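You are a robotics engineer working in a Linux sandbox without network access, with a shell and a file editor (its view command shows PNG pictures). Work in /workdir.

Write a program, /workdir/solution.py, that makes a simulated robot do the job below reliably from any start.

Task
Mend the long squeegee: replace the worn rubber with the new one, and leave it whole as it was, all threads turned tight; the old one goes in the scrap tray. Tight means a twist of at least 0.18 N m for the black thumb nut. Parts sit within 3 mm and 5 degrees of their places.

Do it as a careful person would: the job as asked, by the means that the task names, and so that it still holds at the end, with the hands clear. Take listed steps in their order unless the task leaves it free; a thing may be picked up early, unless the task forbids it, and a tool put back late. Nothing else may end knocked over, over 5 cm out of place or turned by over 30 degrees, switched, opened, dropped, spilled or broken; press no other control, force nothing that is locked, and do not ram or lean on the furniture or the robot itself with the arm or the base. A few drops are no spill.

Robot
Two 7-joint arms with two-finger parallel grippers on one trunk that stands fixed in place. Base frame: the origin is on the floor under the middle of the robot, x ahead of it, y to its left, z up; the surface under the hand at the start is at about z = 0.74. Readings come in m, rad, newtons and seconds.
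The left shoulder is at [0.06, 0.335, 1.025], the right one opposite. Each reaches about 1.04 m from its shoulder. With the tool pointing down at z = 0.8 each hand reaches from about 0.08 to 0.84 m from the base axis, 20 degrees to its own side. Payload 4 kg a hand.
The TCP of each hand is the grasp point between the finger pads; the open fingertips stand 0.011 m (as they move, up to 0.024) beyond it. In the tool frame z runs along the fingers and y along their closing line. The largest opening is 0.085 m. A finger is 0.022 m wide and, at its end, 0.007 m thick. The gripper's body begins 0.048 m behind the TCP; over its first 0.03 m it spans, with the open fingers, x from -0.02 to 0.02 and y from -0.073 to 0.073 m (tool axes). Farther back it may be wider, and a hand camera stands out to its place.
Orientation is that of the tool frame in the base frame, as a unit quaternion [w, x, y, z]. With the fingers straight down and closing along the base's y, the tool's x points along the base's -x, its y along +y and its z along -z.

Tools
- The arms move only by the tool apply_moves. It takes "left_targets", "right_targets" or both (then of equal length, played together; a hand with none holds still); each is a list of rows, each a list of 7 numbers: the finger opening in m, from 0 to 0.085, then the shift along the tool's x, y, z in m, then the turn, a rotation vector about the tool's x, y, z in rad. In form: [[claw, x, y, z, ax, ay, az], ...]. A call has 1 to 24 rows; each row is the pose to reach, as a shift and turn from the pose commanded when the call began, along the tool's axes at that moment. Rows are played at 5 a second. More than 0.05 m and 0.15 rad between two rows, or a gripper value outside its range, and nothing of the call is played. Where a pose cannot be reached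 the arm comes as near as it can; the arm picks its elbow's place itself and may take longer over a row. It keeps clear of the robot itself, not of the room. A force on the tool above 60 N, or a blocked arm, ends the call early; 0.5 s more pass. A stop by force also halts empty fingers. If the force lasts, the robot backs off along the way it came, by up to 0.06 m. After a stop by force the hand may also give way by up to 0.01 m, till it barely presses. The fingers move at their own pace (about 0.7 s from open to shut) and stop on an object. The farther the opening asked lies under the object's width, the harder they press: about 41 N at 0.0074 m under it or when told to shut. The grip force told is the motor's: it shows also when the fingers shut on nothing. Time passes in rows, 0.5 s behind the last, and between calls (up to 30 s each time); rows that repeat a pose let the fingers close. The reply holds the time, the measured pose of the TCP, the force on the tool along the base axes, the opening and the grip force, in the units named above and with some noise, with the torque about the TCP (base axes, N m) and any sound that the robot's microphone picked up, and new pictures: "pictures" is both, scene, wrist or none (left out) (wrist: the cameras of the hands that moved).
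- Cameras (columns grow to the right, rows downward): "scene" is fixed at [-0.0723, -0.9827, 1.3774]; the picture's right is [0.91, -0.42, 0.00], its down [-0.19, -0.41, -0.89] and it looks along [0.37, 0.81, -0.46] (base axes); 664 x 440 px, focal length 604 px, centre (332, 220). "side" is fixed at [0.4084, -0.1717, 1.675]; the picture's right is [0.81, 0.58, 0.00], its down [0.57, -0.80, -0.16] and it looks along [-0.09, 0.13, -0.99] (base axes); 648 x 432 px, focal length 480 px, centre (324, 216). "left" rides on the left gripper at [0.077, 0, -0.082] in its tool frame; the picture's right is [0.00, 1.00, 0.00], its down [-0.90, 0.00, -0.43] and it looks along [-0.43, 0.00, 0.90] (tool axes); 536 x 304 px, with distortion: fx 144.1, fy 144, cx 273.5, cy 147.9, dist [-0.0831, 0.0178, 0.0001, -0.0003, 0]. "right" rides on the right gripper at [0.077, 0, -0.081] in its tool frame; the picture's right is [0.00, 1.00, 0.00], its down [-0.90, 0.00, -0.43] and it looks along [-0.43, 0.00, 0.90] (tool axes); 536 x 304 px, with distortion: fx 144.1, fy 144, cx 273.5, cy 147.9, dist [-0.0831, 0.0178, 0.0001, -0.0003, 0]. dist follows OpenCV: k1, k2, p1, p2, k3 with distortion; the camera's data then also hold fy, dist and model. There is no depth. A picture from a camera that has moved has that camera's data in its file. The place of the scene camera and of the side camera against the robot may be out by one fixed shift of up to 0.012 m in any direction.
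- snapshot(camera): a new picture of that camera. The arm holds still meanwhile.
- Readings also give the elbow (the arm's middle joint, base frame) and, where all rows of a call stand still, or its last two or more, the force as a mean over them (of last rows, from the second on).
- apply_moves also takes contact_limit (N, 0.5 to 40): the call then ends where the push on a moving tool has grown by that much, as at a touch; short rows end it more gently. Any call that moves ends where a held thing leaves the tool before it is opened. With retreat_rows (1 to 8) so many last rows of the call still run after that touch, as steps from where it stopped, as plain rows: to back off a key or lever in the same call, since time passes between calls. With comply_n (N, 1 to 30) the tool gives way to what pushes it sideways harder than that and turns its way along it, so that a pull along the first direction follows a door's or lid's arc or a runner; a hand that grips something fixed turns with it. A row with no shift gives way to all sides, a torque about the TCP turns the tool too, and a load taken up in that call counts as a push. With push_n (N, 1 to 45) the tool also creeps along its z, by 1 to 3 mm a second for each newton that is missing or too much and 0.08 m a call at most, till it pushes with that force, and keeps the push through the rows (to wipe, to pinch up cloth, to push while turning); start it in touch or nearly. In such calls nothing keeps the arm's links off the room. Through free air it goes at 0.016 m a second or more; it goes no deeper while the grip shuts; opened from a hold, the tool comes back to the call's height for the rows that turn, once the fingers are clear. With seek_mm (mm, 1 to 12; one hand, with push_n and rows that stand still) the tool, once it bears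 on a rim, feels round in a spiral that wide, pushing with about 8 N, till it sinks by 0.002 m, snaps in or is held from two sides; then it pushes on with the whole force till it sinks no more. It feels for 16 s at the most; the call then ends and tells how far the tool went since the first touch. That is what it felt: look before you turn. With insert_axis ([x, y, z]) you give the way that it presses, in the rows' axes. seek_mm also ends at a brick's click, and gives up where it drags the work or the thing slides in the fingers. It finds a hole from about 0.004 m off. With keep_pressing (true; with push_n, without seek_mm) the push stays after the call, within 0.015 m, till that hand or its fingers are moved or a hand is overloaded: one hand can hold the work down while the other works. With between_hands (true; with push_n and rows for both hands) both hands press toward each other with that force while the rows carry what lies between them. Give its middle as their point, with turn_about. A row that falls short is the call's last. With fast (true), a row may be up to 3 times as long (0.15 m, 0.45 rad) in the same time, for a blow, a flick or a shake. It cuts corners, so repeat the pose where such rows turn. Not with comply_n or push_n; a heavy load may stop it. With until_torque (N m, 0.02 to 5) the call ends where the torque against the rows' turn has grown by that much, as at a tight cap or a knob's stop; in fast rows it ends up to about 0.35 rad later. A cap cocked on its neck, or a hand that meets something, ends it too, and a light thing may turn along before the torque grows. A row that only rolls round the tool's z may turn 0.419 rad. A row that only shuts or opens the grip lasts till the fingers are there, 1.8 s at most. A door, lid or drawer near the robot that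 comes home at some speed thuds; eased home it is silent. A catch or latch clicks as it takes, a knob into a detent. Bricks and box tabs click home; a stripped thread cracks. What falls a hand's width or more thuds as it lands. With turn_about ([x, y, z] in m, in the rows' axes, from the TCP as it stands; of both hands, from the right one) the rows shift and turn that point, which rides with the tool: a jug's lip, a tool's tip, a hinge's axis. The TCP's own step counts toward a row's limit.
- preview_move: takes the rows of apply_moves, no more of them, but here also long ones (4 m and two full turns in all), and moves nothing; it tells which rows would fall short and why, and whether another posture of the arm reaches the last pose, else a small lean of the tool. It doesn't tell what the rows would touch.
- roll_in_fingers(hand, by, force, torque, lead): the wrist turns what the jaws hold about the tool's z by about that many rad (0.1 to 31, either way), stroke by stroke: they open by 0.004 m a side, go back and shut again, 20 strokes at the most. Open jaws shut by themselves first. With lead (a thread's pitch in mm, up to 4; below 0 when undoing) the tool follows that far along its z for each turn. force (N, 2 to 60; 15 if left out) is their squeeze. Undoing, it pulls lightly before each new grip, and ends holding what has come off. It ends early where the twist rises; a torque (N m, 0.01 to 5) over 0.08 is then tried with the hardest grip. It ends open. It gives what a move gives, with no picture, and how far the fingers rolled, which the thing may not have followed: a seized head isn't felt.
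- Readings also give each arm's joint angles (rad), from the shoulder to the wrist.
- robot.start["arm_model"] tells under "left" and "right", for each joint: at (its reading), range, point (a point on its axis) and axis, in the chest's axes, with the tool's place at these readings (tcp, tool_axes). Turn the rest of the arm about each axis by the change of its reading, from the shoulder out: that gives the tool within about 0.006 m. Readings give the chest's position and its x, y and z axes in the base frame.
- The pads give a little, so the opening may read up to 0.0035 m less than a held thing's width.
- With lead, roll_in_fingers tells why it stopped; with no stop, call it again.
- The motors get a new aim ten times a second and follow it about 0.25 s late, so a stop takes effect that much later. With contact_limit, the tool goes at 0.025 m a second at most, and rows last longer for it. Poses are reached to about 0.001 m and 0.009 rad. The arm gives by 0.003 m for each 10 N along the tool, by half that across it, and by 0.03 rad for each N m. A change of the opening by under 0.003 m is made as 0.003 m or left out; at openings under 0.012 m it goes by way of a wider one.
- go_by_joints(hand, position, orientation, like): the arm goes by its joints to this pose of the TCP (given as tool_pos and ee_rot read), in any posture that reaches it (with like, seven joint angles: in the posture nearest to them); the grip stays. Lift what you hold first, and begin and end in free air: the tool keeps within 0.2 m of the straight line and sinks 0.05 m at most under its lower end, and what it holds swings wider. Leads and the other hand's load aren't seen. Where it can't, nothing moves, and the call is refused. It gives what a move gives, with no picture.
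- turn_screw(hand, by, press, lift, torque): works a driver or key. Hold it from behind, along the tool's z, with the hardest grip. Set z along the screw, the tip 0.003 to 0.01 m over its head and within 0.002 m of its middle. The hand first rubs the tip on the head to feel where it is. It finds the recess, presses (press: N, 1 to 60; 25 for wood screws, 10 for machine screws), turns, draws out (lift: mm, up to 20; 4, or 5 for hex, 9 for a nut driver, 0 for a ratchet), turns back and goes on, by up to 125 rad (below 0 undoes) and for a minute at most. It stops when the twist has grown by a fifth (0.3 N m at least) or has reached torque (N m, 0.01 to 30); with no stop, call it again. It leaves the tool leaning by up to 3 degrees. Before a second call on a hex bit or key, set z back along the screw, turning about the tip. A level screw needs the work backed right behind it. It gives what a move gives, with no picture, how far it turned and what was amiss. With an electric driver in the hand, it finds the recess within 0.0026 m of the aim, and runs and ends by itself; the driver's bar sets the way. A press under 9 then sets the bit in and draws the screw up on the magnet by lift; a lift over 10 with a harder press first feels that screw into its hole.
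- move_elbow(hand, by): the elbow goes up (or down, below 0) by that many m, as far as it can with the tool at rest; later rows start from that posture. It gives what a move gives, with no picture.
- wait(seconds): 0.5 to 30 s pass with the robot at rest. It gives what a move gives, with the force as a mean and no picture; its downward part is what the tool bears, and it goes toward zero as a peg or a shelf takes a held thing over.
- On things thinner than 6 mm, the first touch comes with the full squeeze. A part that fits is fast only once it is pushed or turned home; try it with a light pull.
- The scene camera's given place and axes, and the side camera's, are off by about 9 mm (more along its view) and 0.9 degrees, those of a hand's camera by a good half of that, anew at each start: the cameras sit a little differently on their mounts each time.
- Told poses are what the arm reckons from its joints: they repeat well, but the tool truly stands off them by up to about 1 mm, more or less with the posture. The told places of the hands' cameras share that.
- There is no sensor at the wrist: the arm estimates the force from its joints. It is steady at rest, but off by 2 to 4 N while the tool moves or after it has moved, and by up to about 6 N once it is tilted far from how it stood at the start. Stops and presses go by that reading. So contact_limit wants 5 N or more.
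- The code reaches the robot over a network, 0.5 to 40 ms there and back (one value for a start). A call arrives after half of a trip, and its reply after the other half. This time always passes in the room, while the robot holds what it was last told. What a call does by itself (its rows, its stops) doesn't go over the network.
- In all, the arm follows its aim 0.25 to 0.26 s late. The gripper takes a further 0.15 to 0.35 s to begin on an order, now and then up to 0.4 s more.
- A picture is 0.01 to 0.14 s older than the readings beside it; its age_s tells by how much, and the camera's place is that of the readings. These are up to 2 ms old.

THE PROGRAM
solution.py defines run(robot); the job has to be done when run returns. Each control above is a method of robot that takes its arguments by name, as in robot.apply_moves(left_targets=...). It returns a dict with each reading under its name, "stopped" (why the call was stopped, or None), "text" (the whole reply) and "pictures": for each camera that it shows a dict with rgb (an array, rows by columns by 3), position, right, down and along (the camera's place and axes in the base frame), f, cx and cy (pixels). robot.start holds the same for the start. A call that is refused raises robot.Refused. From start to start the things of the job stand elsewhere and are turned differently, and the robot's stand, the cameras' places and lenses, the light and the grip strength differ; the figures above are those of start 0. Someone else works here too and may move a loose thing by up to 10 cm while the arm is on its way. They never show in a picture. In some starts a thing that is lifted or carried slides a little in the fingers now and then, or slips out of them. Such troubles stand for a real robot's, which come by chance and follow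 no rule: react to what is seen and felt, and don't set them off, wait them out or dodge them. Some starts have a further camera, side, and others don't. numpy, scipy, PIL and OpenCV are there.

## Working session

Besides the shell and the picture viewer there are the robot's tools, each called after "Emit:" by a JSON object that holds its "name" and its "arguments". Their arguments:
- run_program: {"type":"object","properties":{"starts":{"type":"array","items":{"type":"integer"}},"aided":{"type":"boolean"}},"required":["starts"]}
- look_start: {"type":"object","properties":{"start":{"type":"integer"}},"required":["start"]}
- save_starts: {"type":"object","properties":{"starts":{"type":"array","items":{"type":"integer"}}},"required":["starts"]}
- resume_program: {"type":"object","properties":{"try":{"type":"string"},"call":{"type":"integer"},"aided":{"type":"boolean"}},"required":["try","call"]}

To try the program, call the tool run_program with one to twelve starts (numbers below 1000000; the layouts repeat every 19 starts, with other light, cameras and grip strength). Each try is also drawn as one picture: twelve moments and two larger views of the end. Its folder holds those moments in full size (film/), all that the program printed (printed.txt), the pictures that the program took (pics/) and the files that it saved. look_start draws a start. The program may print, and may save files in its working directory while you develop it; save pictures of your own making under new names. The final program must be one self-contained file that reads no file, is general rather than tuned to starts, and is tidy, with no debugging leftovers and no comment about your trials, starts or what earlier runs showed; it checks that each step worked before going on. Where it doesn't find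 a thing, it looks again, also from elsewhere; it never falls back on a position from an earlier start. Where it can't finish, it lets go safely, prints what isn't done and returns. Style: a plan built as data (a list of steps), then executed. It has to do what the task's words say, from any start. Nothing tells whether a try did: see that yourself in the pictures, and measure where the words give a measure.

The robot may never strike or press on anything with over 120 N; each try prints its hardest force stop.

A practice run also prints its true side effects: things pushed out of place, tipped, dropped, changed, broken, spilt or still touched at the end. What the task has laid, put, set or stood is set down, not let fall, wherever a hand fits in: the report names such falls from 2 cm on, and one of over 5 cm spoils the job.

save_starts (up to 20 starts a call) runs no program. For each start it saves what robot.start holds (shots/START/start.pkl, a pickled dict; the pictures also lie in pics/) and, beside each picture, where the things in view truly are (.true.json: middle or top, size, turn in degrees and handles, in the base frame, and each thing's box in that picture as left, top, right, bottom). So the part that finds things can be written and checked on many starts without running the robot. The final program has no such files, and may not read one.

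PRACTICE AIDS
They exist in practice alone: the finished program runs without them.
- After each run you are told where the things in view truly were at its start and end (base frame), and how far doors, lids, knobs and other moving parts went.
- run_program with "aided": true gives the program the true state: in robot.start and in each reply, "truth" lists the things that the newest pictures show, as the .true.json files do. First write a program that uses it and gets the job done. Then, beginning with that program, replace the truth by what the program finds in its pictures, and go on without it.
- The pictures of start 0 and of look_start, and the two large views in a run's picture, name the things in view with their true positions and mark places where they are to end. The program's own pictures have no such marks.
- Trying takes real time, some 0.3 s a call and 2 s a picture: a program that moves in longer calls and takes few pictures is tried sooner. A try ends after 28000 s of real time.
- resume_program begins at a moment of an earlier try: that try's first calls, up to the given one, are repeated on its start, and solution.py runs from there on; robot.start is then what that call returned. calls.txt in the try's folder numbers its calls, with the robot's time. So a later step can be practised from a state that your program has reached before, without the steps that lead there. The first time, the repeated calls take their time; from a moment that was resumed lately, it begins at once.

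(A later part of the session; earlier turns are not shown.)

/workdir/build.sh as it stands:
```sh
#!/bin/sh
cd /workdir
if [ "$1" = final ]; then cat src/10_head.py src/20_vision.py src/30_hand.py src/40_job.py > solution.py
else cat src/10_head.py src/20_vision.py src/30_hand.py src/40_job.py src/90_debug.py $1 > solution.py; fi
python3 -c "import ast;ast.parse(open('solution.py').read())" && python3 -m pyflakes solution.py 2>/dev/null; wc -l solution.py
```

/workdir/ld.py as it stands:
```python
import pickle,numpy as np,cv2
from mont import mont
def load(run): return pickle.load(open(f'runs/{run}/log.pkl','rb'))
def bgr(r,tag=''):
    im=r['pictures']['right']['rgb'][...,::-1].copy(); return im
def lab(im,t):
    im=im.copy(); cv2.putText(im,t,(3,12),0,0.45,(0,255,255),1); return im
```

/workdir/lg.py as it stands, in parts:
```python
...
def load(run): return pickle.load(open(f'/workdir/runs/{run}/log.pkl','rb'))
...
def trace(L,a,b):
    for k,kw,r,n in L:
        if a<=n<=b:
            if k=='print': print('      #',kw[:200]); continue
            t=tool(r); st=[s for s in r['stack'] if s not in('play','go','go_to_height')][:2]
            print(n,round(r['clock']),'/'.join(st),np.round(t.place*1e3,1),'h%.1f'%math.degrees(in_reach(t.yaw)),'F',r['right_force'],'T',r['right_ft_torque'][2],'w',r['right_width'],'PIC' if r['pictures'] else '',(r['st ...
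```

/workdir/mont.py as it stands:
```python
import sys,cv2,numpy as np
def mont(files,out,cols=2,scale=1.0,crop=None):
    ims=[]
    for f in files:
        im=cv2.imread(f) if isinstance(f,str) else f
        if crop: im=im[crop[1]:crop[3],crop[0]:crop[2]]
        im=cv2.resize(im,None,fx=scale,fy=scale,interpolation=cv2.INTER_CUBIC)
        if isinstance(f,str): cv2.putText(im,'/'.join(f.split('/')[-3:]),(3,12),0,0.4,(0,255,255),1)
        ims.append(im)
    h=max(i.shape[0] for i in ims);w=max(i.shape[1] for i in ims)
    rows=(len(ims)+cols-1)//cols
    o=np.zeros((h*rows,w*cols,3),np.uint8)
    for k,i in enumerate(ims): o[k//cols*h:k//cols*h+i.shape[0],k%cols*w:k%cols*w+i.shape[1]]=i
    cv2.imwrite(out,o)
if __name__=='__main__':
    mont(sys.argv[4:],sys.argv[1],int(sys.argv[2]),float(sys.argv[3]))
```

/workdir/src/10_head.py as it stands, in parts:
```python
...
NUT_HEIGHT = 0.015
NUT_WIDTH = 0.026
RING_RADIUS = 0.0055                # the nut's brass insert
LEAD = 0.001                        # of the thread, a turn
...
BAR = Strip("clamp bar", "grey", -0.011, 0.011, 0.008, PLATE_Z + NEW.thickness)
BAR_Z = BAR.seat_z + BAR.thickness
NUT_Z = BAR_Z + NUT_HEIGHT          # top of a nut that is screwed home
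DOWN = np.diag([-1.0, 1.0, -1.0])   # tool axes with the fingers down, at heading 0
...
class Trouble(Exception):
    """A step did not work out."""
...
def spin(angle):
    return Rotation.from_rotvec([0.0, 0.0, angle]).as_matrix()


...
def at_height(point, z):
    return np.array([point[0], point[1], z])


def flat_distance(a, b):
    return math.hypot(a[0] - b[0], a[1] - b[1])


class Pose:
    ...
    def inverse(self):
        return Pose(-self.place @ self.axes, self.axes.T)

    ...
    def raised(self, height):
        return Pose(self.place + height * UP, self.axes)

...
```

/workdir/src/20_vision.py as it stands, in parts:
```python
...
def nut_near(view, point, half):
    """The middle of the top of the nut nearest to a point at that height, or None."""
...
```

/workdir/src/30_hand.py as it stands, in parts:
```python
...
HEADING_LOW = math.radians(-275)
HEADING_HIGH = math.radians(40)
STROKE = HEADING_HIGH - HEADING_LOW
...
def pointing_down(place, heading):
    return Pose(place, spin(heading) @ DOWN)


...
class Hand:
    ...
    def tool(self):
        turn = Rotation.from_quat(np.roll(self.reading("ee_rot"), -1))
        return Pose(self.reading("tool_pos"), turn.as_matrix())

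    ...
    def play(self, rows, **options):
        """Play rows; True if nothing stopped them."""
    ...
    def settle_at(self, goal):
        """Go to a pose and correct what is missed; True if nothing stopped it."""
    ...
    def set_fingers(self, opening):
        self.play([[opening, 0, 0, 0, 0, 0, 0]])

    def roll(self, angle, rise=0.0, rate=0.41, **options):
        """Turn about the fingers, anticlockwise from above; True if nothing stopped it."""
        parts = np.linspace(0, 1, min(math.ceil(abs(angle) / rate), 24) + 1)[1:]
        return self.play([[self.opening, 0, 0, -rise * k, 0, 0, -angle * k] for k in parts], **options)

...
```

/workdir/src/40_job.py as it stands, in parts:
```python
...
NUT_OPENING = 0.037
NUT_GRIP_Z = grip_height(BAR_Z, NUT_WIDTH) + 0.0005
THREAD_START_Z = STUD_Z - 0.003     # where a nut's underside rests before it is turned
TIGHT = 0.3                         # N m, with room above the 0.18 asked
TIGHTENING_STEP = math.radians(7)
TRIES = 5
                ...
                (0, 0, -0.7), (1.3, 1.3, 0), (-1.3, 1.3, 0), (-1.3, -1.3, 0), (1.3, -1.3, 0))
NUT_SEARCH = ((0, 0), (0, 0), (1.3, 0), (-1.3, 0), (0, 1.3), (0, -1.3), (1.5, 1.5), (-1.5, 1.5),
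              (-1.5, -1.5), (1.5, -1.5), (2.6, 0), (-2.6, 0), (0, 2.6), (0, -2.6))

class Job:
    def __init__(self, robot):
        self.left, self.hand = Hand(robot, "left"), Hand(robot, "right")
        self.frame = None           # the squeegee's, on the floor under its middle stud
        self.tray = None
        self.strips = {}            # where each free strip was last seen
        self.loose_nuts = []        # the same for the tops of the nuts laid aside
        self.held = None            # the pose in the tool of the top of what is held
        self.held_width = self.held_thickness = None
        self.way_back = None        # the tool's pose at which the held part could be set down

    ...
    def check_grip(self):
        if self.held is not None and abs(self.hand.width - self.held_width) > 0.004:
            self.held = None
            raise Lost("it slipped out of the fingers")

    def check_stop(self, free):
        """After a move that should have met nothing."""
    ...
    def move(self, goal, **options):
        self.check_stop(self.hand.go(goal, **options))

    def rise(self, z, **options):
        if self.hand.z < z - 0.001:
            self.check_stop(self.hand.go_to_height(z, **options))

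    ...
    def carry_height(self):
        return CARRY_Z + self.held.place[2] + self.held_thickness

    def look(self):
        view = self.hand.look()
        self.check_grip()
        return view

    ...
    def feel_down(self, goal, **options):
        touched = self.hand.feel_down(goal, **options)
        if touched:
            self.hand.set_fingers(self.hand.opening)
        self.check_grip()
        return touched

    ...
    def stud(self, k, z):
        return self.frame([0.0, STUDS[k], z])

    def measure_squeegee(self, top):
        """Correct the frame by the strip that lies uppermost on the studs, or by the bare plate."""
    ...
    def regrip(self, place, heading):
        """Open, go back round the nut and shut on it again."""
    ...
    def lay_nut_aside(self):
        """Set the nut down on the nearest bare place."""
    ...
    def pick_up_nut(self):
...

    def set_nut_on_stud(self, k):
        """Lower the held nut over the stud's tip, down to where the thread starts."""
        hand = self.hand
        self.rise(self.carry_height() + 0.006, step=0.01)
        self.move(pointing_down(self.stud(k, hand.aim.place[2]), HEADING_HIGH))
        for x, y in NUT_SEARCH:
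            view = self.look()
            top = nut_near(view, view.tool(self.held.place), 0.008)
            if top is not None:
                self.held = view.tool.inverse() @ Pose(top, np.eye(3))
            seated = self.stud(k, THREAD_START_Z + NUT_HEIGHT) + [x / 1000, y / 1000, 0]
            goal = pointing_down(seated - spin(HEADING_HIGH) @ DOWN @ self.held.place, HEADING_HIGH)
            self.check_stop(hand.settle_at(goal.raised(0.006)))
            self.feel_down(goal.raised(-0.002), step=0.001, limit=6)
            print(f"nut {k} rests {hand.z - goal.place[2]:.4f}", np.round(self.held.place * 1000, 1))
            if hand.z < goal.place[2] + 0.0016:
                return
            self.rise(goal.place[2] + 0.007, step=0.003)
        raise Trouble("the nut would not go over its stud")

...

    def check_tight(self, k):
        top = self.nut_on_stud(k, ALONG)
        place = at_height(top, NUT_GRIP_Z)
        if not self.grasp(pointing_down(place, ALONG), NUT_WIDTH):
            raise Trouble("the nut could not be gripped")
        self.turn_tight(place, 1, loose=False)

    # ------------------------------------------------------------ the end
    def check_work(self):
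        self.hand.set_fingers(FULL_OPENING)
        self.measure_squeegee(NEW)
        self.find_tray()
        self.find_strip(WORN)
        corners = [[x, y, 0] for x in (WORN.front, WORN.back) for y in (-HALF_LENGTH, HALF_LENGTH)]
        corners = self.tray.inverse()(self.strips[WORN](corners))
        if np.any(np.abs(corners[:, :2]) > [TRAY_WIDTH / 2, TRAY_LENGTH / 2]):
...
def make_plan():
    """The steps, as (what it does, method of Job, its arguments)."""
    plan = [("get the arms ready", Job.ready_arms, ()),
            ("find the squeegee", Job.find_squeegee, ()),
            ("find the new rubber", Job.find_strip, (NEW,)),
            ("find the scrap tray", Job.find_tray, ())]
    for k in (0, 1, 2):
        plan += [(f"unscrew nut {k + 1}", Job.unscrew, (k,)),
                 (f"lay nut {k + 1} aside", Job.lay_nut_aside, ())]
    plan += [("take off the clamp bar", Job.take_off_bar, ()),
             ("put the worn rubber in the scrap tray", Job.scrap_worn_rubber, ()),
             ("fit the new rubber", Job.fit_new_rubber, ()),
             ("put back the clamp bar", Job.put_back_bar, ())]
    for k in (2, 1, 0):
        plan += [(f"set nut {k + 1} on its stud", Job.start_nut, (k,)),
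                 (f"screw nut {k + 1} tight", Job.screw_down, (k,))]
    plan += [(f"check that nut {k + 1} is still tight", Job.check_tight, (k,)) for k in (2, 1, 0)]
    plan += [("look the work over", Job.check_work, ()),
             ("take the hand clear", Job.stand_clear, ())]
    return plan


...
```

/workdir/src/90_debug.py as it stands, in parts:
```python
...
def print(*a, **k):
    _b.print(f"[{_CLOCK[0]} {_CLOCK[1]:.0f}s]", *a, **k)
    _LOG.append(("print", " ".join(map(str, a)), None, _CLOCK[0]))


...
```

View /workdir/runs/013_start14/film.png

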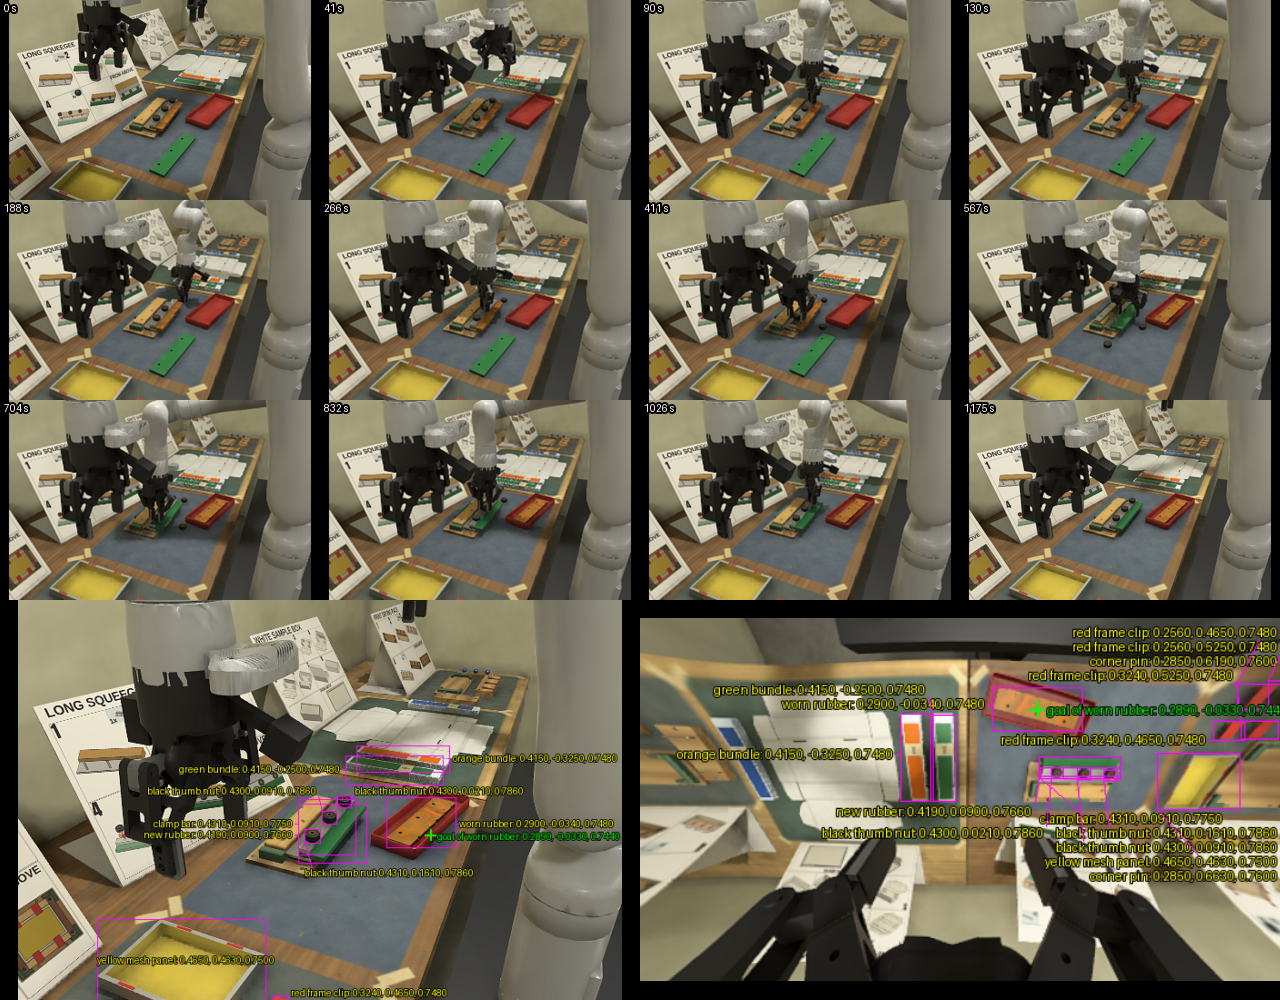

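```bash
cd /workdir && python3 -c "
from lg import *
L=load('013_start14')
trace(L,100,129); trace(L,186,276)
" | grep -v "settle_at\|travel\|look" | cut -c1-150
```

```text
100 865 roll/regrip [431.   91.  803.6] h39.9 F [-1.9, -1.1, 0.3] T -0.14 w 0.0369  
101 866 regrip/turn_tight [430.7  91.  804.1] h39.8 F [-1.7, -0.6, 0.0] T -0.18 w 0.0369  
102 868 set_fingers/regrip [430.9  90.9 804.3] h40.2 F [0.4, -1.4, 0.8] T -0.28 w 0.024  
103 875 roll/turn_tight [430.1  91.3 803.6] h-236.1 F [-0.2, -0.9, -0.5] T -0.16 w 0.024  stopped in row 22 (right hand): the torque grew by the amoun
      #    run on False h -236
104 876 roll/turn_tight [430.   91.4 803.5] h-242.9 F [-1.0, 0.4, 2.0] T -0.16 w 0.024  
105 877 set_fingers/turn_tight [430.   91.4 803.6] h-243.2 F [-0.3, 1.3, 1.0] T -0.26 w 0.0369  
      #    h -243 twist 0.10
106 878 regrip/turn_tight [430.   91.4 803.5] h-243.2 F [-0.4, 1.2, 1.0] T -0.26 w 0.0369  
107 880 set_fingers/regrip [430.   91.4 803.6] h-243.2 F [0.2, 1.8, 1.1] T -0.12 w 0.024  
108 880 roll/turn_tight [430.1  91.4 803.6] h-249.6 F [-1.5, -0.3, 0.3] T 0.16 w 0.024  
109 881 set_fingers/turn_tight [430.1  91.4 803.6] h-250.2 F [-2.1, 0.9, 0.4] T -0.09 w 0.0369  
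      #    h -250 twist 0.25
110 882 set_fingers/regrip [430.1  91.4 803.6] h-250.2 F [-1.9, 0.8, 0.3] T -0.1 w 0.0369  
111 887 roll/regrip [430.8  90.7 804. ] h40.2 F [1.0, -0.9, 0.7] T -0.05 w 0.0369  
112 888 regrip/turn_tight [430.3  91.2 803.9] h40.0 F [1.8, 0.0, 1.8] T -0.03 w 0.0369  
113 889 set_fingers/regrip [430.6  90.9 804.1] h39.9 F [1.9, -0.7, 1.3] T -0.06 w 0.0261  
114 890 roll/turn_tight [430.8  90.9 803.6] h33.2 F [0.0, -0.3, 1.6] T 0.09 w 0.0255  
115 891 set_fingers/turn_tight [430.9  91.2 804.3] h32.6 F [-0.7, 0.3, 1.5] T -0.12 w 0.0372  
      #    h 33 twist 0.21
116 892 regrip/turn_tight [430.8  91.1 804.1] h32.6 F [-0.6, 0.3, 1.4] T -0.13 w 0.0372  
117 893 set_fingers/regrip [430.9  91.  804.2] h32.6 F [-0.6, 0.0, 1.3] T -0.15 w 0.0255  
118 894 roll/turn_tight [430.9  90.9 803.7] h25.7 F [1.2, 1.1, 0.3] T -0.21 w 0.0249  
119 895 set_fingers/turn_tight [430.9  90.9 803.8] h25.7 F [0.3, 0.7, 0.6] T -0.2 w 0.0375  
      #    h 26 twist -0.01
120 896 regrip/turn_tight [430.8  90.9 803.7] h25.7 F [0.4, 0.7, 0.6] T -0.19 w 0.0375  
121 897 set_fingers/regrip [430.8  91.2 804.5] h25.7 F [1.2, 0.2, 1.0] T -0.14 w 0.0249  
122 898 roll/turn_tight [430.6  90.3 804.2] h0.3 F [1.1, 1.4, -0.1] T -0.54 w 0.024  stopped in row 4 (right hand): the torque grew by the amount
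      #    run on False h 0
123 899 roll/turn_tight [430.6  91.1 804.1] h-4.9 F [2.1, -0.4, 1.1] T 0.16 w 0.024  
124 900 set_fingers/turn_tight [430.5  91.2 804.2] h-6.0 F [2.1, 0.1, 0.8] T -0.14 w 0.0369  
      #    h -6 twist 0.30
125 901 regrip/turn_tight [430.6  91.1 804.1] h-6.0 F [2.1, 0.2, 0.8] T -0.14 w 0.0369  
126 902 set_fingers/regrip [430.5  91.  804.2] h-6.0 F [2.3, 1.1, 1.1] T -0.1 w 0.024  
127 903 roll/turn_tight [430.5  91.  804.1] h-11.7 F [1.7, -0.2, 1.8] T 0.56 w 0.0243  
128 904 set_fingers/turn_tight [430.6  90.9 804.1] h-12.7 F [1.0, -0.1, -0.3] T -0.14 w 0.0372  
      #    h -13 twist 0.70
129 905 rise/turn_tight [430.5  91.1 824.9] h-12.7 F [1.2, 0.7, 0.1] T -0.16 w 0.0372  
      # done: screw nut 2 tight
186 1026 roll/regrip [429.9  21.8 803.9] h40.2 F [1.0, 1.0, 0.5] T -0.06 w 0.0369  
187 1027 regrip/turn_tight [429.8  21.9 803.9] h40.0 F [0.9, 1.3, 0.6] T -0.06 w 0.0369  
188 1028 set_fingers/regrip [429.9  21.3 804.1] h40.1 F [0.0, 0.5, 1.0] T -0.24 w 0.024  
189 1036 roll/turn_tight [430.4  21.2 803.3] h-251.3 F [1.6, -0.2, 0.7] T -0.42 w 0.024  stopped in row 24 (right hand): the torque grew by the amoun
      #    run on False h -251
190 1037 roll/turn_tight [429.8  21.3 803.1] h-257.2 F [-0.5, -1.8, -0.1] T 0.17 w 0.024  
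191 1038 set_fingers/turn_tight [429.8  21.3 803.1] h-257.7 F [-0.2, -0.9, 0.0] T -0.12 w 0.0369  
      #    h -258 twist 0.29
192 1039 set_fingers/regrip [429.8  21.3 803.1] h-257.7 F [-0.3, -0.7, 0.2] T -0.12 w 0.0369  
193 1044 roll/regrip [430.2  21.5 803.2] h40.1 F [0.9, -1.3, 0.3] T -0.21 w 0.0369  
194 1044 regrip/turn_tight [429.7  21.6 803.9] h39.9 F [0.6, -0.8, 0.2] T -0.22 w 0.0369  
195 1046 set_fingers/regrip [430.   21.3 804. ] h39.9 F [2.0, -2.1, 1.0] T -0.19 w 0.0261  
196 1046 roll/turn_tight [430.1  21.2 804. ] h33.6 F [1.5, -1.0, -0.2] T 0.12 w 0.0261  
197 1048 set_fingers/turn_tight [430.1  21.2 804.1] h33.1 F [1.4, 0.2, 0.2] T -0.28 w 0.0375  
      #    h 33 twist 0.40
198 1048 regrip/turn_tight [429.9  22.  803.6] h33.1 F [-0.1, -0.3, 1.0] T -0.29 w 0.0375  
199 1050 set_fingers/regrip [430.2  21.5 803.7] h33.0 F [1.5, -1.6, 1.3] T -0.29 w 0.0261  
200 1050 roll/turn_tight [430.2  21.5 803.2] h26.6 F [1.4, 1.8, 1.4] T 0.06 w 0.0261  
201 1052 set_fingers/turn_tight [430.1  21.3 803.9] h26.0 F [0.5, 1.1, 1.2] T -0.15 w 0.0375  
      #    h 26 twist 0.21
202 1052 regrip/turn_tight [430.1  21.2 803.8] h26.1 F [0.6, 1.1, 1.3] T -0.15 w 0.0375  
203 1054 set_fingers/regrip [430.1  21.2 803.9] h26.0 F [0.5, 0.9, 2.9] T -0.14 w 0.0261  
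204 1055 roll/turn_tight [430.2  21.4 803.6] h18.9 F [0.0, 0.7, 1.6] T -0.13 w 0.0255  
205 1056 set_fingers/turn_tight [430.2  21.5 804. ] h18.9 F [-0.3, 0.3, 2.7] T -0.24 w 0.0372  
      #    h 19 twist 0.11
206 1057 regrip/turn_tight [431.1  21.9 803.8] h18.9 F [0.1, 1.5, 1.9] T -0.21 w 0.0372  
207 1058 set_fingers/regrip [431.1  21.6 803.8] h18.9 F [0.9, 0.8, 2.0] T -0.37 w 0.0255  
208 1059 roll/turn_tight [431.3  21.4 803.2] h11.6 F [1.7, -2.8, 1.2] T -0.22 w 0.0249  
209 1060 set_fingers/turn_tight [430.   21.8 803.8] h11.8 F [1.6, -0.5, -0.3] T -0.16 w 0.0372  
      #    h 12 twist -0.06
210 1061 regrip/turn_tight [430.2  21.9 804.1] h11.8 F [1.7, -0.5, -0.2] T -0.17 w 0.0372  
211 1062 set_fingers/regrip [430.4  21.5 804. ] h11.6 F [1.7, -2.8, 1.1] T -0.3 w 0.0249  
212 1063 roll/turn_tight [431.1  20.5 803.9] h6.4 F [2.6, -1.9, 0.1] T -0.57 w 0.024  stopped in row 2 (right hand): the torque grew by the amount
      #    run on False h 6
213 1063 roll/turn_tight [430.1  20.9 804. ] h0.7 F [0.7, -1.4, -0.9] T 0.13 w 0.024  
214 1064 set_fingers/turn_tight [429.8  21.4 803.6] h-0.1 F [1.8, 0.2, -0.5] T -0.12 w 0.0369  
      #    h -0 twist 0.25
215 1065 regrip/turn_tight [429.8  21.3 803.5] h-0.2 F [1.6, 0.1, -0.4] T -0.12 w 0.0369  
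216 1066 set_fingers/regrip [430.3  21.  804.6] h-0.2 F [0.9, -1.6, 2.7] T -0.06 w 0.024  
217 1067 roll/turn_tight [430.3  20.9 804.6] h-6.1 F [0.3, -0.5, -0.6] T 0.35 w 0.024  
218 1068 set_fingers/turn_tight [429.8  21.9 804.5] h-7.1 F [0.4, 1.9, 2.5] T -0.18 w 0.0372  
      #    h -7 twist 0.53
219 1070 rise/turn_tight [430.   22.  824.9] h-7.1 F [-0.2, 0.8, 0.7] T -0.23 w 0.0372  
      # done: screw nut 1 tight
220 1070 rise/nut_on_stud [430.2  21.6 829.6] h-7.2 F [-0.7, 0.5, 1.9] T -0.21 w 0.0372  
221 1071 set_fingers/nut_on_stud [430.2  21.8 829.6] h-7.1 F [-0.8, 0.4, 1.9] T -0.23 w 0.0372  
229 1080 feel_down/grasp [431.2 160.9 803.6] h-89.8 F [0.4, 1.3, 1.6] T -0.2 w 0.0372  
236 1087 set_fingers/grasp [430.5 160.6 803.4] h-90.2 F [0.4, 0.7, 1.0] T -0.34 w 0.0261  
237 1088 regrip/turn_tight [430.5 160.6 803.4] h-90.2 F [-0.1, 0.2, 2.7] T -0.27 w 0.0261  
238 1088 set_fingers/regrip [430.5 160.6 803.4] h-90.2 F [0.2, 0.6, 1.0] T -0.29 w 0.0261  
239 1089 roll/turn_tight [430.5 160.9 803.1] h-96.5 F [0.6, -0.2, -0.3] T 0.03 w 0.0255  
240 1090 set_fingers/turn_tight [430.5 160.9 803.2] h-97.1 F [-0.3, -0.4, -0.4] T -0.2 w 0.0375  
      #    h -97 twist 0.23
241 1091 regrip/turn_tight [430.6 160.9 803.1] h-97.1 F [-0.3, -0.3, -0.4] T -0.21 w 0.0375  
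242 1093 set_fingers/regrip [430.4 161.5 803.2] h-97.1 F [1.0, -0.1, -0.4] T -0.23 w 0.0255  
243 1093 roll/turn_tight [430.5 161.7 802.9] h-103.6 F [-0.7, 1.2, 0.4] T -0.03 w 0.0252  
244 1094 set_fingers/turn_tight [430.5 161.7 802.9] h-104.2 F [-1.0, 0.7, 0.9] T -0.15 w 0.0372  
      #    h -104 twist 0.12
245 1095 regrip/turn_tight [431.1 161.  804.2] h-104.2 F [-0.8, 0.3, 0.0] T -0.21 w 0.0372  
246 1097 set_fingers/regrip [430.6 160.7 804.2] h-104.2 F [-0.1, -0.4, -1.2] T -0.29 w 0.0252  
247 1097 roll/turn_tight [430.1 160.7 803.6] h-111.1 F [0.1, 0.6, 1.4] T -0.17 w 0.0243  
248 1098 set_fingers/turn_tight [430.2 160.8 803.7] h-111.2 F [-0.7, 1.0, 0.9] T -0.12 w 0.0372  
      #    h -111 twist -0.05
249 1099 regrip/turn_tight [430.1 160.7 803.6] h-111.2 F [-0.8, 1.1, 0.7] T -0.12 w 0.0372  
250 1101 set_fingers/regrip [430.1 160.7 803.6] h-111.3 F [-0.7, 1.1, 0.8] T -0.17 w 0.0243  
251 1102 roll/turn_tight [430.  160.4 803.4] h-115.3 F [1.0, -0.9, 0.3] T -0.38 w 0.024  stopped in row 2 (right hand): the torque grew by the amount
      #    run on False h -115
252 1102 roll/turn_tight [430.4 160.6 803.4] h-121.1 F [2.3, 0.8, 0.7] T 0.24 w 0.024  
253 1103 set_fingers/turn_tight [430.5 160.6 803.4] h-121.7 F [2.1, 1.1, 0.7] T -0.13 w 0.0369  
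      #    h -122 twist 0.37
254 1104 rise/turn_tight [430.4 161.1 825. ] h-121.6 F [0.2, 1.0, -0.3] T -0.25 w 0.0369  
      # done: check that nut 3 is still tight
255 1105 rise/nut_on_stud [430.5 160.7 830.1] h-121.7 F [-0.1, 0.5, 1.3] T -0.26 w 0.0369  
256 1106 set_fingers/nut_on_stud [430.6 160.6 830.1] h-121.7 F [-0.1, 0.5, 1.3] T -0.26 w 0.0369  
264 1114 feel_down/grasp [429.5  90.9 803. ] h-90.0 F [0.4, 0.1, 0.8] T -0.17 w 0.0369  
266 1116 set_fingers/grasp [430.   90.9 803.7] h-90.1 F [0.9, 1.7, 0.9] T -0.18 w 0.0252  
267 1117 regrip/turn_tight [430.   90.9 803.7] h-90.1 F [0.5, 1.7, 0.9] T -0.27 w 0.0252  
268 1117 set_fingers/regrip [429.9  90.9 803.6] h-90.1 F [0.5, 1.1, 1.0] T -0.2 w 0.0252  
269 1118 roll/turn_tight [429.9  90.8 803.2] h-96.9 F [-0.3, 0.0, 0.0] T 0.06 w 0.0243  
270 1119 set_fingers/turn_tight [430.   90.8 803.3] h-96.9 F [-0.4, -0.1, -0.1] T -0.04 w 0.0372  
      #    h -97 twist 0.10
271 1120 regrip/turn_tight [430.   90.8 803.3] h-96.9 F [-0.4, -0.1, 0.1] T -0.05 w 0.0372  
272 1121 set_fingers/regrip [429.9  90.8 803.3] h-96.9 F [-0.8, -0.5, -0.1] T -0.08 w 0.0243  
273 1122 roll/turn_tight [430.1  90.8 803.2] h-102.7 F [2.1, 1.4, 0.4] T 0.65 w 0.0243  
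274 1123 set_fingers/turn_tight [430.1  90.8 803.2] h-104.0 F [0.6, 0.2, 0.0] T -0.12 w 0.0372  
      #    h -104 twist 0.77
275 1124 rise/turn_tight [430.5  91.  825.4] h-104.0 F [0.0, -0.3, 0.7] T -0.17 w 0.0372  
      # done: check that nut 2 is still tight
276 1125 rise/nut_on_stud [430.6  90.5 829.6] h-104.1 F [0.4, -1.2, -0.6] T -0.25 w 0.0372  
```

```bash
cd /workdir && python3 - <<'EOF'
s=open('src/40_job.py').read()
a=s.index('    def set_nut_on_stud(self, k):')
b=s.index('    # ------------------------------------------------------------ the end')
s=s[:a]+'''    def nut_has_slid(self):
        view = self.look()
        top = nut_near(view, view.tool(self.held.place), 0.004)
        print("   nut in hand", None if top is None else np.round((view.tool.inverse()(top) - self.held.place) * 1e3, 1))
        return top is None or flat_distance(top, view.tool(self.held.place)) > 0.001

    def set_nut_on_stud(self, k):
        """Lower the held nut over the stud's tip, down to where the thread starts; True if it got there."""
        hand = self.hand
        seated = self.stud(k, THREAD_START_Z + NUT_HEIGHT)
        goal = pointing_down(seated - spin(HEADING_HIGH) @ DOWN @ self.held.place, HEADING_HIGH)
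        self.rise(self.carry_height() + 0.006, step=0.01)
        self.move(Pose(at_height(goal.place, hand.aim.place[2]), goal.axes))
        for _ in range(3):
            if self.nut_has_slid():
                break
            self.check_stop(hand.settle_at(goal.raised(0.006)))
            self.feel_down(goal.raised(-0.002), step=0.001, limit=6)
            print(f"   nut rests {hand.z - goal.place[2]:.4f}")
            if hand.z > goal.place[2] + 0.0016:
                hand.play([[0.0] * 7] * 2, push_n=8, seek_mm=4)
                self.check_grip()
                print(f"   after seek {hand.z - goal.place[2]:.4f}")
            if abs(hand.z - goal.place[2]) < 0.0016 and not self.nut_has_slid():
                return True
            self.rise(goal.place[2] + 0.009, step=0.003)
        return False

    def start_nut(self, k):
        for _ in range(2 * TRIES):
            self.measure_squeegee(BAR)
            try:
                self.pick_up_nut()
                if self.set_nut_on_stud(k):
                    return
                self.lay_nut_aside()
            except Lost as lost:
                print(f"a nut: {lost}")
        raise Trouble("the nut would not go over its stud")

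    def screw_down(self, k):
        """Turn the nut that the hand has set on its stud down to the bar, and tight."""
        hand = self.hand
        axis, self.held = hand.tool(self.held.place), None
        sink = LEAD * STROKE / (2 * math.pi)
        for stroke in range(int((THREAD_START_Z - BAR_Z - 0.0005) / sink)):
            gap = THREAD_START_Z - BAR_Z - stroke * sink
            if stroke == 2:
                hand.set_fingers(NUT_OPENING)
                seen = nut_near(hand.look(), at_height(axis, NUT_Z + gap), 0.005)
                print("   axis", None if seen is None else np.round((seen - axis) * 1e3, 1), np.round((self.stud(k, 0) - axis) * 1e3, 1))
                axis = axis if seen is None else seen
            if stroke:
                self.regrip(at_height(axis, NUT_GRIP_Z + gap), HEADING_HIGH)
            if stroke < 2:
                hand.roll(-STROKE, push_n=6)
            else:
                hand.roll(-STROKE, -sink)
        self.turn_tight(at_height(axis, NUT_GRIP_Z + 0.0005))

    def turn_tight(self, place):
        """Turn a nut on till it has twice borne the twist.  The twist is the torque right after a
        short step less the torque with the fingers open."""
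        hand = self.hand
        strokes, proofs, twist = 0, 0, 0.0
        while strokes < 8:
            heading = hand.heading
            if heading - 2 * TIGHTENING_STEP < HEADING_LOW:
                heading += (HEADING_HIGH + 0.05 - heading) // NUT_FLATS * NUT_FLATS
                strokes += 1
            self.regrip(place, heading)
            if twist < TIGHT / 3:
                free = hand.roll(HEADING_LOW + TIGHTENING_STEP - heading, rate=0.22, until_torque=0.25)
                print(f"   run on {free} h {math.degrees(hand.heading):.0f}")
            hand.roll(-TIGHTENING_STEP)
            twist = hand.twist
            hand.set_fingers(NUT_OPENING)
            twist -= hand.twist
            print(f"   h {math.degrees(hand.heading):.0f} twist {twist:.2f} w {hand.width}")
            proofs += twist >= TIGHT
            if proofs == 2:
                self.rise(0.825, step=0.01)
                return
        raise Trouble("the nut does not get tight")

'''+s[b:]
s=s.replace('''    plan += [(f"check that nut {k + 1} is still tight", Job.check_tight, (k,)) for k in (2, 1, 0)]
''','')
a=s.index('NUT_SEARCH = '); b=s.index('\n\nclass Job')
s=s[:a]+s[b:]
open('src/40_job.py','w').write(s)
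s=open('src/10_head.py').read()
s=s.replace('''RING_RADIUS''','''NUT_FLATS = math.radians(45)        # from one to the next
RING_RADIUS''',1)
open('src/10_head.py','w').write(s)
EOF
./build.sh; grep -n "STRIP_SEARCH = " -A6 src/40_job.py
```

```text
1277 solution.py
22:STRIP_SEARCH = ((0, 0, 0), (0, 0, 0), (1.3, 0, 0), (-1.3, 0, 0), (0, 1.3, 0), (0, -1.3, 0), (0, 0, 0.7),
23-                (0, 0, -0.7), (1.3, 1.3, 0), (-1.3, 1.3, 0), (-1.3, -1.3, 0), (1.3, -1.3, 0))
24-
25-
26-class Job:
27-    def __init__(self, robot):
28-        self.left, self.hand = Hand(robot, "left"), Hand(robot, "right")
```

Emit:
{"name": "run_program", "arguments": {"starts": [20,21,22,23,24,25,26,27,28,29,30,31]}}

```text
start 20: the program ran to its end; ended at 1048 s after 568 calls; force stops 0; side effects: none; picture: runs/014_start20/film.png
truly, at the start (base frame, m): new rubber middle [0.351, 0.142, 0.744], turned 115.0 degrees; clamp bar middle [0.48, -0.06, 0.775], turned -90.0 degrees; black thumb nut middle [0.48, 0.01, 0.786], turned -90.0 degrees; black thumb nut middle [0.48, -0.06, 0.786], turned -90.0 degrees; black thumb nut middle [0.48, -0.13, 0.786], turned -90.0 degrees; worn rubber middle [0.469, -0.06, 0.766], turned -90.0 degrees; scrap top [0.336, -0.185, 0.744], turned -100.0 degrees; long squeegee middle [0.513, -0.06, 0.768], turned -90.0 degrees; scrap tray middle [0.336, -0.185, 0.752], turned -100.0 degrees; green bundle middle [0.465, -0.4, 0.748], turned 0.0 degrees; orange bundle middle [0.465, -0.475, 0.748], turned 0.0 degrees; squeegee leaflet middle [0.716, 0.055, 0.873], turned -92.0 degrees; yellow mesh panel middle [0.515, 0.313, 0.75], turned 0.0 degrees; red frame clip middle [0.374, 0.315, 0.748], turned -90.0 degrees; red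 frame clip middle [0.306, 0.315, 0.748], turned -90.0 degrees; white sample box left side middle [0.466, -0.557, 0.741], turned to 0.0 degrees (shut 90.0, open 0.0)
truly, at the end (base frame, m): new rubber middle [0.469, -0.06, 0.766], turned -90.0 degrees; clamp bar middle [0.48, -0.06, 0.775], turned -90.0 degrees; black thumb nut middle [0.481, 0.01, 0.786], turned -142.0 degrees; black thumb nut middle [0.48, -0.06, 0.786], turned -150.0 degrees; black thumb nut middle [0.48, -0.13, 0.786], turned -152.0 degrees; worn rubber middle [0.337, -0.185, 0.748], turned -100.0 degrees; scrap top [0.336, -0.185, 0.744], turned -100.0 degrees; corner pin middle [0.335, 0.513, 0.76], turned -90.0 degrees; corner pin middle [0.335, 0.469, 0.76], turned -90.0 degrees; red frame clip middle [0.374, 0.375, 0.748], turned -90.0 degrees; red frame clip middle [0.306, 0.375, 0.748], turned -90.0 degrees; red frame clip middle [0.374, 0.315, 0.748], turned -90.0 degrees; red frame clip middle [0.306, 0.315, 0.748], turned -90.0 degrees; long frame bar middle [0.507, 0.69, 0.75], turned 0.0 degrees; short frame bar middle [0.357, 0.75, 0.75], turned -90.0 degrees; short frame bar middle [0.305, 0.75, 0.75], turned -90.0 degrees
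truly, parts that move: white sample box left side turns from 90 (shut) to 0 (open) degrees: 0 at the start, 0 to 0 on the way, 0 at the end; white sample box left back ear turns from 90 (shut) to 0 (open) degrees: 0 at the start, 0 to 0 on the way, 0 at the end
62s]    h -257 twist 0.38 w 0.0367
[471 866s]    h -264 twist 0.36 w 0.0367
[472 868s] done: screw nut 2 tight
[495 898s]    nut in hand [ 0.  -0.2  0. ]
[503 907s]    nut rests -0.0001
[504 908s]    nut in hand [-0.3 -0.2  0. ]
[504 908s] done: set nut 1 on its stud
[512 936s]    axis [ 0.3 -0.1 -1.7] [ 4.000e-01 -7.000e-01 -7.999e+02]
[537 1001s]    run on False h -253
[539 1003s]    h -259 twist 0.30 w 0.0367
[543 1007s]    h -266 twist 0.38 w 0.0367
[544 1008s] done: screw nut 1 tight
[567 1045s] done: look the work over
[568 1048s] done: take the hand clear
................................................................................................................................................................................................................................................................................................................................................................................................................................................................................................................................................................................................................................................................................................................................................................................................................................................................................................................................................................................................................................................................................................................................................................................................................................................................................................................................................................................................................................................................................................................................................................................................................................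............................................................................................................................................................................................................................................................................................................................................
['done: take the hand clear']

start 21: the program ran to its end; ended at 1009 s after 551 calls; force stops 0; side effects: none; picture: runs/014_start21/film.png
truly, at the start (base frame, m): new rubber middle [0.358, 0.095, 0.744], turned 2.0 degrees; clamp bar middle [0.43, -0.11, 0.775], turned -90.0 degrees; black thumb nut middle [0.43, -0.04, 0.786], turned -90.0 degrees; black thumb nut middle [0.43, -0.11, 0.786], turned -90.0 degrees; black thumb nut middle [0.43, -0.18, 0.786], turned -90.0 degrees; worn rubber middle [0.419, -0.11, 0.766], turned -90.0 degrees; scrap top [0.267, -0.195, 0.744], turned -94.0 degrees; long squeegee middle [0.463, -0.11, 0.768], turned -90.0 degrees; squeegee leaflet middle [0.706, -0.136, 0.873], turned -86.0 degrees; yellow mesh panel middle [0.465, 0.263, 0.75], turned 0.0 degrees; green bundle middle [0.415, -0.45, 0.748], turned 0.0 degrees; orange bundle middle [0.415, -0.525, 0.748], turned 0.0 degrees; scrap tray middle [0.267, -0.195, 0.752], turned -94.0 degrees; red frame clip middle [0.324, 0.265, 0.748], turned -90.0 degrees; red frame clip middle [0.324, 0.325, 0.748], turned -90.0 degrees; red frame clip middle [0.256, 0.265, 0.748], turned -90.0 degrees
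truly, at the end (base frame, m): new rubber middle [0.419, -0.109, 0.766], turned -90.0 degrees; clamp bar middle [0.43, -0.109, 0.775], turned -90.0 degrees; black thumb nut middle [0.431, -0.04, 0.786], turned -150.0 degrees; black thumb nut middle [0.43, -0.11, 0.786], turned -142.0 degrees; black thumb nut middle [0.43, -0.18, 0.786], turned -154.0 degrees; worn rubber middle [0.267, -0.196, 0.748], turned -94.0 degrees; scrap top [0.267, -0.195, 0.744], turned -94.0 degrees; corner pin middle [0.285, 0.463, 0.76], turned -90.0 degrees; corner pin middle [0.285, 0.419, 0.76], turned -90.0 degrees; long frame bar middle [0.457, 0.64, 0.75], turned 0.0 degrees; short frame bar middle [0.307, 0.7, 0.75], turned -90.0 degrees; red frame clip middle [0.324, 0.325, 0.748], turned -90.0 degrees; long frame bar middle [0.457, 0.692, 0.75], turned 0.0 degrees; short frame bar middle [0.255, 0.7, 0.75], turned -90.0 degrees; red frame clip middle [0.256, 0.325, 0.748], turned -90.0 degrees; red frame clip middle [0.324, 0.265, 0.748], turned -90.0 degrees
sured one [('the right tool went since the first touch', [-0.0005, -0.0013, -0.0001])]
[479 864s]    after seek -0.0000
[480 865s]    nut in hand [ 0.5  0.2 -0. ]
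[480 865s] done: set nut 1 on its stud
[488 893s]    axis [-0.2  0.4 -1.7] [ 3.e-01  2.e+00 -8.e+02]
[513 958s]    run on False h -241
[515 960s]    h -248 twist 0.23 w 0.0368
[519 964s]    h -255 twist 0.17 w 0.0368
[523 968s]    h -262 twist 0.41 w 0.0368
[529 977s]    h 1 twist 0.53 w 0.0368
[530 978s] done: screw nut 1 tight
[550 1007s] done: look the work over
[551 1009s] done: take the hand clear
............................................................................................................................................................................................................................................................................................................................................................................................................................................................................................................................................................................................................................................................................................................................................................................................................................................................................................................................................................................................................................................................................................................................................................................................................................................................................................................................................................................................................................................................................................................................................................................................................................................................................................................................................................................................................................................................................................................................................................................
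['done: take the hand clear']

start 22: the program ran to its end; ended at 1016 s after 555 calls; force stops 0; side effects: none; picture: runs/014_start22/film.png
truly, at the start (base frame, m): new rubber middle [0.376, 0.055, 0.744], turned -121.0 degrees; clamp bar middle [0.48, -0.11, 0.775], turned -90.0 degrees; black thumb nut middle [0.48, -0.04, 0.786], turned -90.0 degrees; black thumb nut middle [0.48, -0.11, 0.786], turned -90.0 degrees; black thumb nut middle [0.48, -0.18, 0.786], turned -90.0 degrees; worn rubber middle [0.469, -0.11, 0.766], turned -90.0 degrees; scrap top [0.355, -0.244, 0.744], turned -94.0 degrees; scrap tray middle [0.355, -0.244, 0.752], turned -94.0 degrees; green bundle middle [0.465, -0.45, 0.748], turned 0.0 degrees; long squeegee middle [0.513, -0.11, 0.768], turned -90.0 degrees; squeegee leaflet middle [0.756, -0.095, 0.873], turned -99.0 degrees; orange bundle middle [0.465, -0.525, 0.748], turned 0.0 degrees; yellow mesh panel middle [0.515, 0.263, 0.75], turned 0.0 degrees; red frame clip middle [0.374, 0.265, 0.748], turned -90.0 degrees; white sample box left side middle [0.466, -0.607, 0.741], turned to 0.0 degrees (shut 90.0, open 0.0); white sample box left front ear middle [0.378, -0.607, 0.741], turned to -0.0 degrees (shut 90.0, open 0.0)
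truly, at the end (base frame, m): new rubber middle [0.469, -0.109, 0.766], turned -90.0 degrees; clamp bar middle [0.48, -0.11, 0.775], turned -90.0 degrees; black thumb nut middle [0.481, -0.04, 0.786], turned -137.0 degrees; black thumb nut middle [0.48, -0.11, 0.786], turned -154.0 degrees; black thumb nut middle [0.48, -0.18, 0.786], turned -157.0 degrees; worn rubber middle [0.356, -0.244, 0.748], turned -93.0 degrees; scrap top [0.356, -0.244, 0.744], turned -94.0 degrees; corner pin middle [0.335, 0.463, 0.76], turned -90.0 degrees; corner pin middle [0.335, 0.419, 0.76], turned -90.0 degrees; short frame bar middle [0.357, 0.7, 0.75], turned -90.0 degrees; short frame bar middle [0.305, 0.7, 0.75], turned -90.0 degrees; long frame bar middle [0.507, 0.64, 0.75], turned 0.0 degrees; red frame clip middle [0.374, 0.325, 0.748], turned -90.0 degrees; red frame clip middle [0.306, 0.325, 0.748], turned -90.0 degrees; long frame bar middle [0.507, 0.692, 0.75], turned 0.0 degrees; red frame clip middle [0.374, 0.265, 0.748], turned -90.0 degrees
truly, parts that move: white sample box left side turns from 90 (shut) to 0 (open) degrees: 0 at the start, 0 to 0 on the way, 0 at the end; white sample box left front ear turns from 90 (shut) to 0 (open) degrees: -0 at the start, -0 to -0 on the way, -0 at the end
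w 0.0369
[468 852s]    h -261 twist 0.40 w 0.0369
[472 856s]    h -268 twist 0.52 w 0.0369
[473 857s] done: screw nut 2 tight
[492 884s]    nut in hand [ 0.6 -0.2 -0. ]
[499 892s]    nut rests -0.0000
[500 892s]    nut in hand [-0.  -0.2  0. ]
[500 892s] done: set nut 1 on its stud
[508 921s]    axis [ 0.  -0.1 -1.8] [-5.e-01 -2.e-01 -8.e+02]
[533 986s]    run on False h -258
[535 988s]    h -265 twist 0.34 w 0.0369
[541 997s]    h -1 twist 0.45 w 0.0369
[542 998s] done: screw nut 1 tight
[554 1013s] done: look the work over
[555 1016s] done: take the hand clear
.......................................................................................................................................................................................................................................................................................................................................................................................................................................................................................................................................................................................................................................................................................................................................................................................................................................................................................................................................................................................................................................................................................................................................................................................................................................................................................................................................................................................................................................................................................................................................................................................................................................................................................................................................................................................................................................................................................................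.....................................................................
['done: take the hand clear']

start 23: the program ran to its end; ended at 1053 s after 574 calls; force stops 0; side effects: none; picture: runs/014_start23/film.png
truly, at the start (base frame, m): new rubber middle [0.409, 0.2, 0.744], turned -164.0 degrees; clamp bar middle [0.43, -0.01, 0.775], turned -90.0 degrees; black thumb nut middle [0.43, 0.06, 0.786], turned -90.0 degrees; black thumb nut middle [0.43, -0.01, 0.786], turned -90.0 degrees; black thumb nut middle [0.43, -0.08, 0.786], turned -90.0 degrees; worn rubber middle [0.419, -0.01, 0.766], turned -90.0 degrees; scrap top [0.285, -0.109, 0.744], turned -87.0 degrees; long squeegee middle [0.463, -0.01, 0.768], turned -90.0 degrees; green bundle middle [0.415, -0.35, 0.748], turned 0.0 degrees; scrap tray middle [0.285, -0.109, 0.752], turned -87.0 degrees; yellow mesh panel middle [0.465, 0.363, 0.75], turned 0.0 degrees; red frame clip middle [0.324, 0.365, 0.748], turned -90.0 degrees; orange bundle middle [0.415, -0.425, 0.748], turned 0.0 degrees; squeegee leaflet middle [0.705, -0.043, 0.873], turned -82.0 degrees; red frame clip middle [0.256, 0.365, 0.748], turned -90.0 degrees; red frame clip middle [0.324, 0.425, 0.748], turned -90.0 degrees
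truly, at the end (base frame, m): new rubber middle [0.419, -0.01, 0.766], turned -91.0 degrees; clamp bar middle [0.431, -0.009, 0.775], turned -91.0 degrees; black thumb nut middle [0.431, 0.06, 0.786], turned -136.0 degrees; black thumb nut middle [0.43, -0.01, 0.786], turned -153.0 degrees; black thumb nut middle [0.43, -0.08, 0.786], turned -166.0 degrees; worn rubber middle [0.285, -0.109, 0.748], turned -87.0 degrees; scrap top [0.285, -0.109, 0.744], turned -87.0 degrees; corner pin middle [0.285, 0.519, 0.76], turned -90.0 degrees; corner pin middle [0.285, 0.563, 0.76], turned -90.0 degrees; red frame clip middle [0.324, 0.425, 0.748], turned -90.0 degrees; red frame clip middle [0.256, 0.425, 0.748], turned -90.0 degrees; red frame clip middle [0.324, 0.365, 0.748], turned -90.0 degrees; red frame clip middle [0.256, 0.365, 0.748], turned -90.0 degrees; yellow mesh panel middle [0.465, 0.363, 0.75], turned 0.0 degrees; long frame bar middle [0.457, 0.74, 0.75], turned 0.0 degrees; silkscreen leaflet middle [0.693, 0.575, 0.873], turned -90.0 degrees
]
[517 913s]    nut rests 0.0020
[518 930s]    ! apply_moves ['start_nut'] None [('the right tool went since the first touch', [0.0003, 0.0009, -0.0001])]
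[518 930s]    after seek -0.0005
[519 930s]    nut in hand [ 0.2 -0.4 -0. ]
[519 930s] done: set nut 1 on its stud
[527 959s]    axis [-0.4 -1.1 -1.3] [-5.000e-01 -1.000e+00 -7.995e+02]
[552 1022s]    run on False h -267
[554 1024s]    h -274 twist 0.37 w 0.0368
[560 1034s]    h 34 twist 0.43 w 0.0368
[561 1035s] done: screw nut 1 tight
[573 1051s] done: look the work over
[574 1053s] done: take the hand clear
............................................................................................................................................................................................................................................................................................................................................................................................................................................................................................................................................................................................................................................................................................................................................................................................................................................................................................................................................................................................................................................................................................................................................................................................................................................................................................................................................................................................................................................................................................................................................................................................................................................................................................................................................................................................................................................................................................................................................................................
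['done: take the hand clear']

start 24: the program ran to its end; ended at 1072 s after 578 calls; force stops 0; side effects: none; picture: runs/014_start24/film.png
truly, at the start (base frame, m): new rubber middle [0.381, 0.149, 0.744], turned 96.0 degrees; clamp bar middle [0.48, -0.06, 0.775], turned -90.0 degrees; black thumb nut middle [0.48, 0.01, 0.786], turned -90.0 degrees; black thumb nut middle [0.48, -0.06, 0.786], turned -90.0 degrees; black thumb nut middle [0.48, -0.13, 0.786], turned -90.0 degrees; worn rubber middle [0.469, -0.06, 0.766], turned -90.0 degrees; scrap top [0.359, -0.159, 0.744], turned -84.0 degrees; green bundle middle [0.465, -0.4, 0.748], turned 0.0 degrees; scrap tray middle [0.359, -0.159, 0.752], turned -84.0 degrees; long squeegee middle [0.513, -0.06, 0.768], turned -90.0 degrees; orange bundle middle [0.465, -0.475, 0.748], turned 0.0 degrees; red frame clip middle [0.374, 0.315, 0.748], turned -90.0 degrees; yellow mesh panel middle [0.515, 0.313, 0.75], turned 0.0 degrees; red frame clip middle [0.306, 0.315, 0.748], turned -90.0 degrees; red frame clip middle [0.374, 0.375, 0.748], turned -90.0 degrees; squeegee leaflet middle [0.737, -0.031, 0.873], turned -82.0 degrees
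truly, at the end (base frame, m): new rubber middle [0.469, -0.059, 0.766], turned -91.0 degrees; clamp bar middle [0.48, -0.058, 0.775], turned -91.0 degrees; black thumb nut middle [0.481, 0.011, 0.786], turned -144.0 degrees; black thumb nut middle [0.48, -0.059, 0.786], turned -149.0 degrees; black thumb nut middle [0.48, -0.129, 0.786], turned -155.0 degrees; worn rubber middle [0.358, -0.159, 0.748], turned -84.0 degrees; scrap top [0.358, -0.158, 0.744], turned -84.0 degrees; corner pin middle [0.335, 0.513, 0.76], turned -90.0 degrees; corner pin middle [0.335, 0.469, 0.76], turned -90.0 degrees; red frame clip middle [0.374, 0.375, 0.748], turned -90.0 degrees; red frame clip middle [0.306, 0.375, 0.748], turned -90.0 degrees; red frame clip middle [0.374, 0.315, 0.748], turned -90.0 degrees; red frame clip middle [0.306, 0.315, 0.748], turned -90.0 degrees; long frame bar middle [0.507, 0.69, 0.75], turned 0.0 degrees; short frame bar middle [0.357, 0.75, 0.75], turned -90.0 degrees; short frame bar middle [0.305, 0.75, 0.75], turned -90.0 degrees
truly, parts that move: white sample box left side turns from 90 (shut) to 0 (open) degrees: 0 at the start, 0 to 0 on the way, 0 at the end
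ank and bears again, or is held from two sides; the commanded pose is now the measured one [('the right tool went since the first touch', [0.0016, -0.0012, -0.0033])]
[514 931s]    after seek -0.0004
[515 932s]    nut in hand [-0.3  0.5  0. ]
[515 932s] done: set nut 1 on its stud
[523 960s]    axis [-0.   0.8 -1.3] [  -1.4    0.9 -799.6]
[548 1026s]    run on False h -258
[550 1027s]    h -265 twist 0.49 w 0.0368
[556 1036s]    h -1 twist 0.52 w 0.0372
[557 1038s] done: screw nut 1 tight
[577 1070s] done: look the work over
[578 1072s] done: take the hand clear
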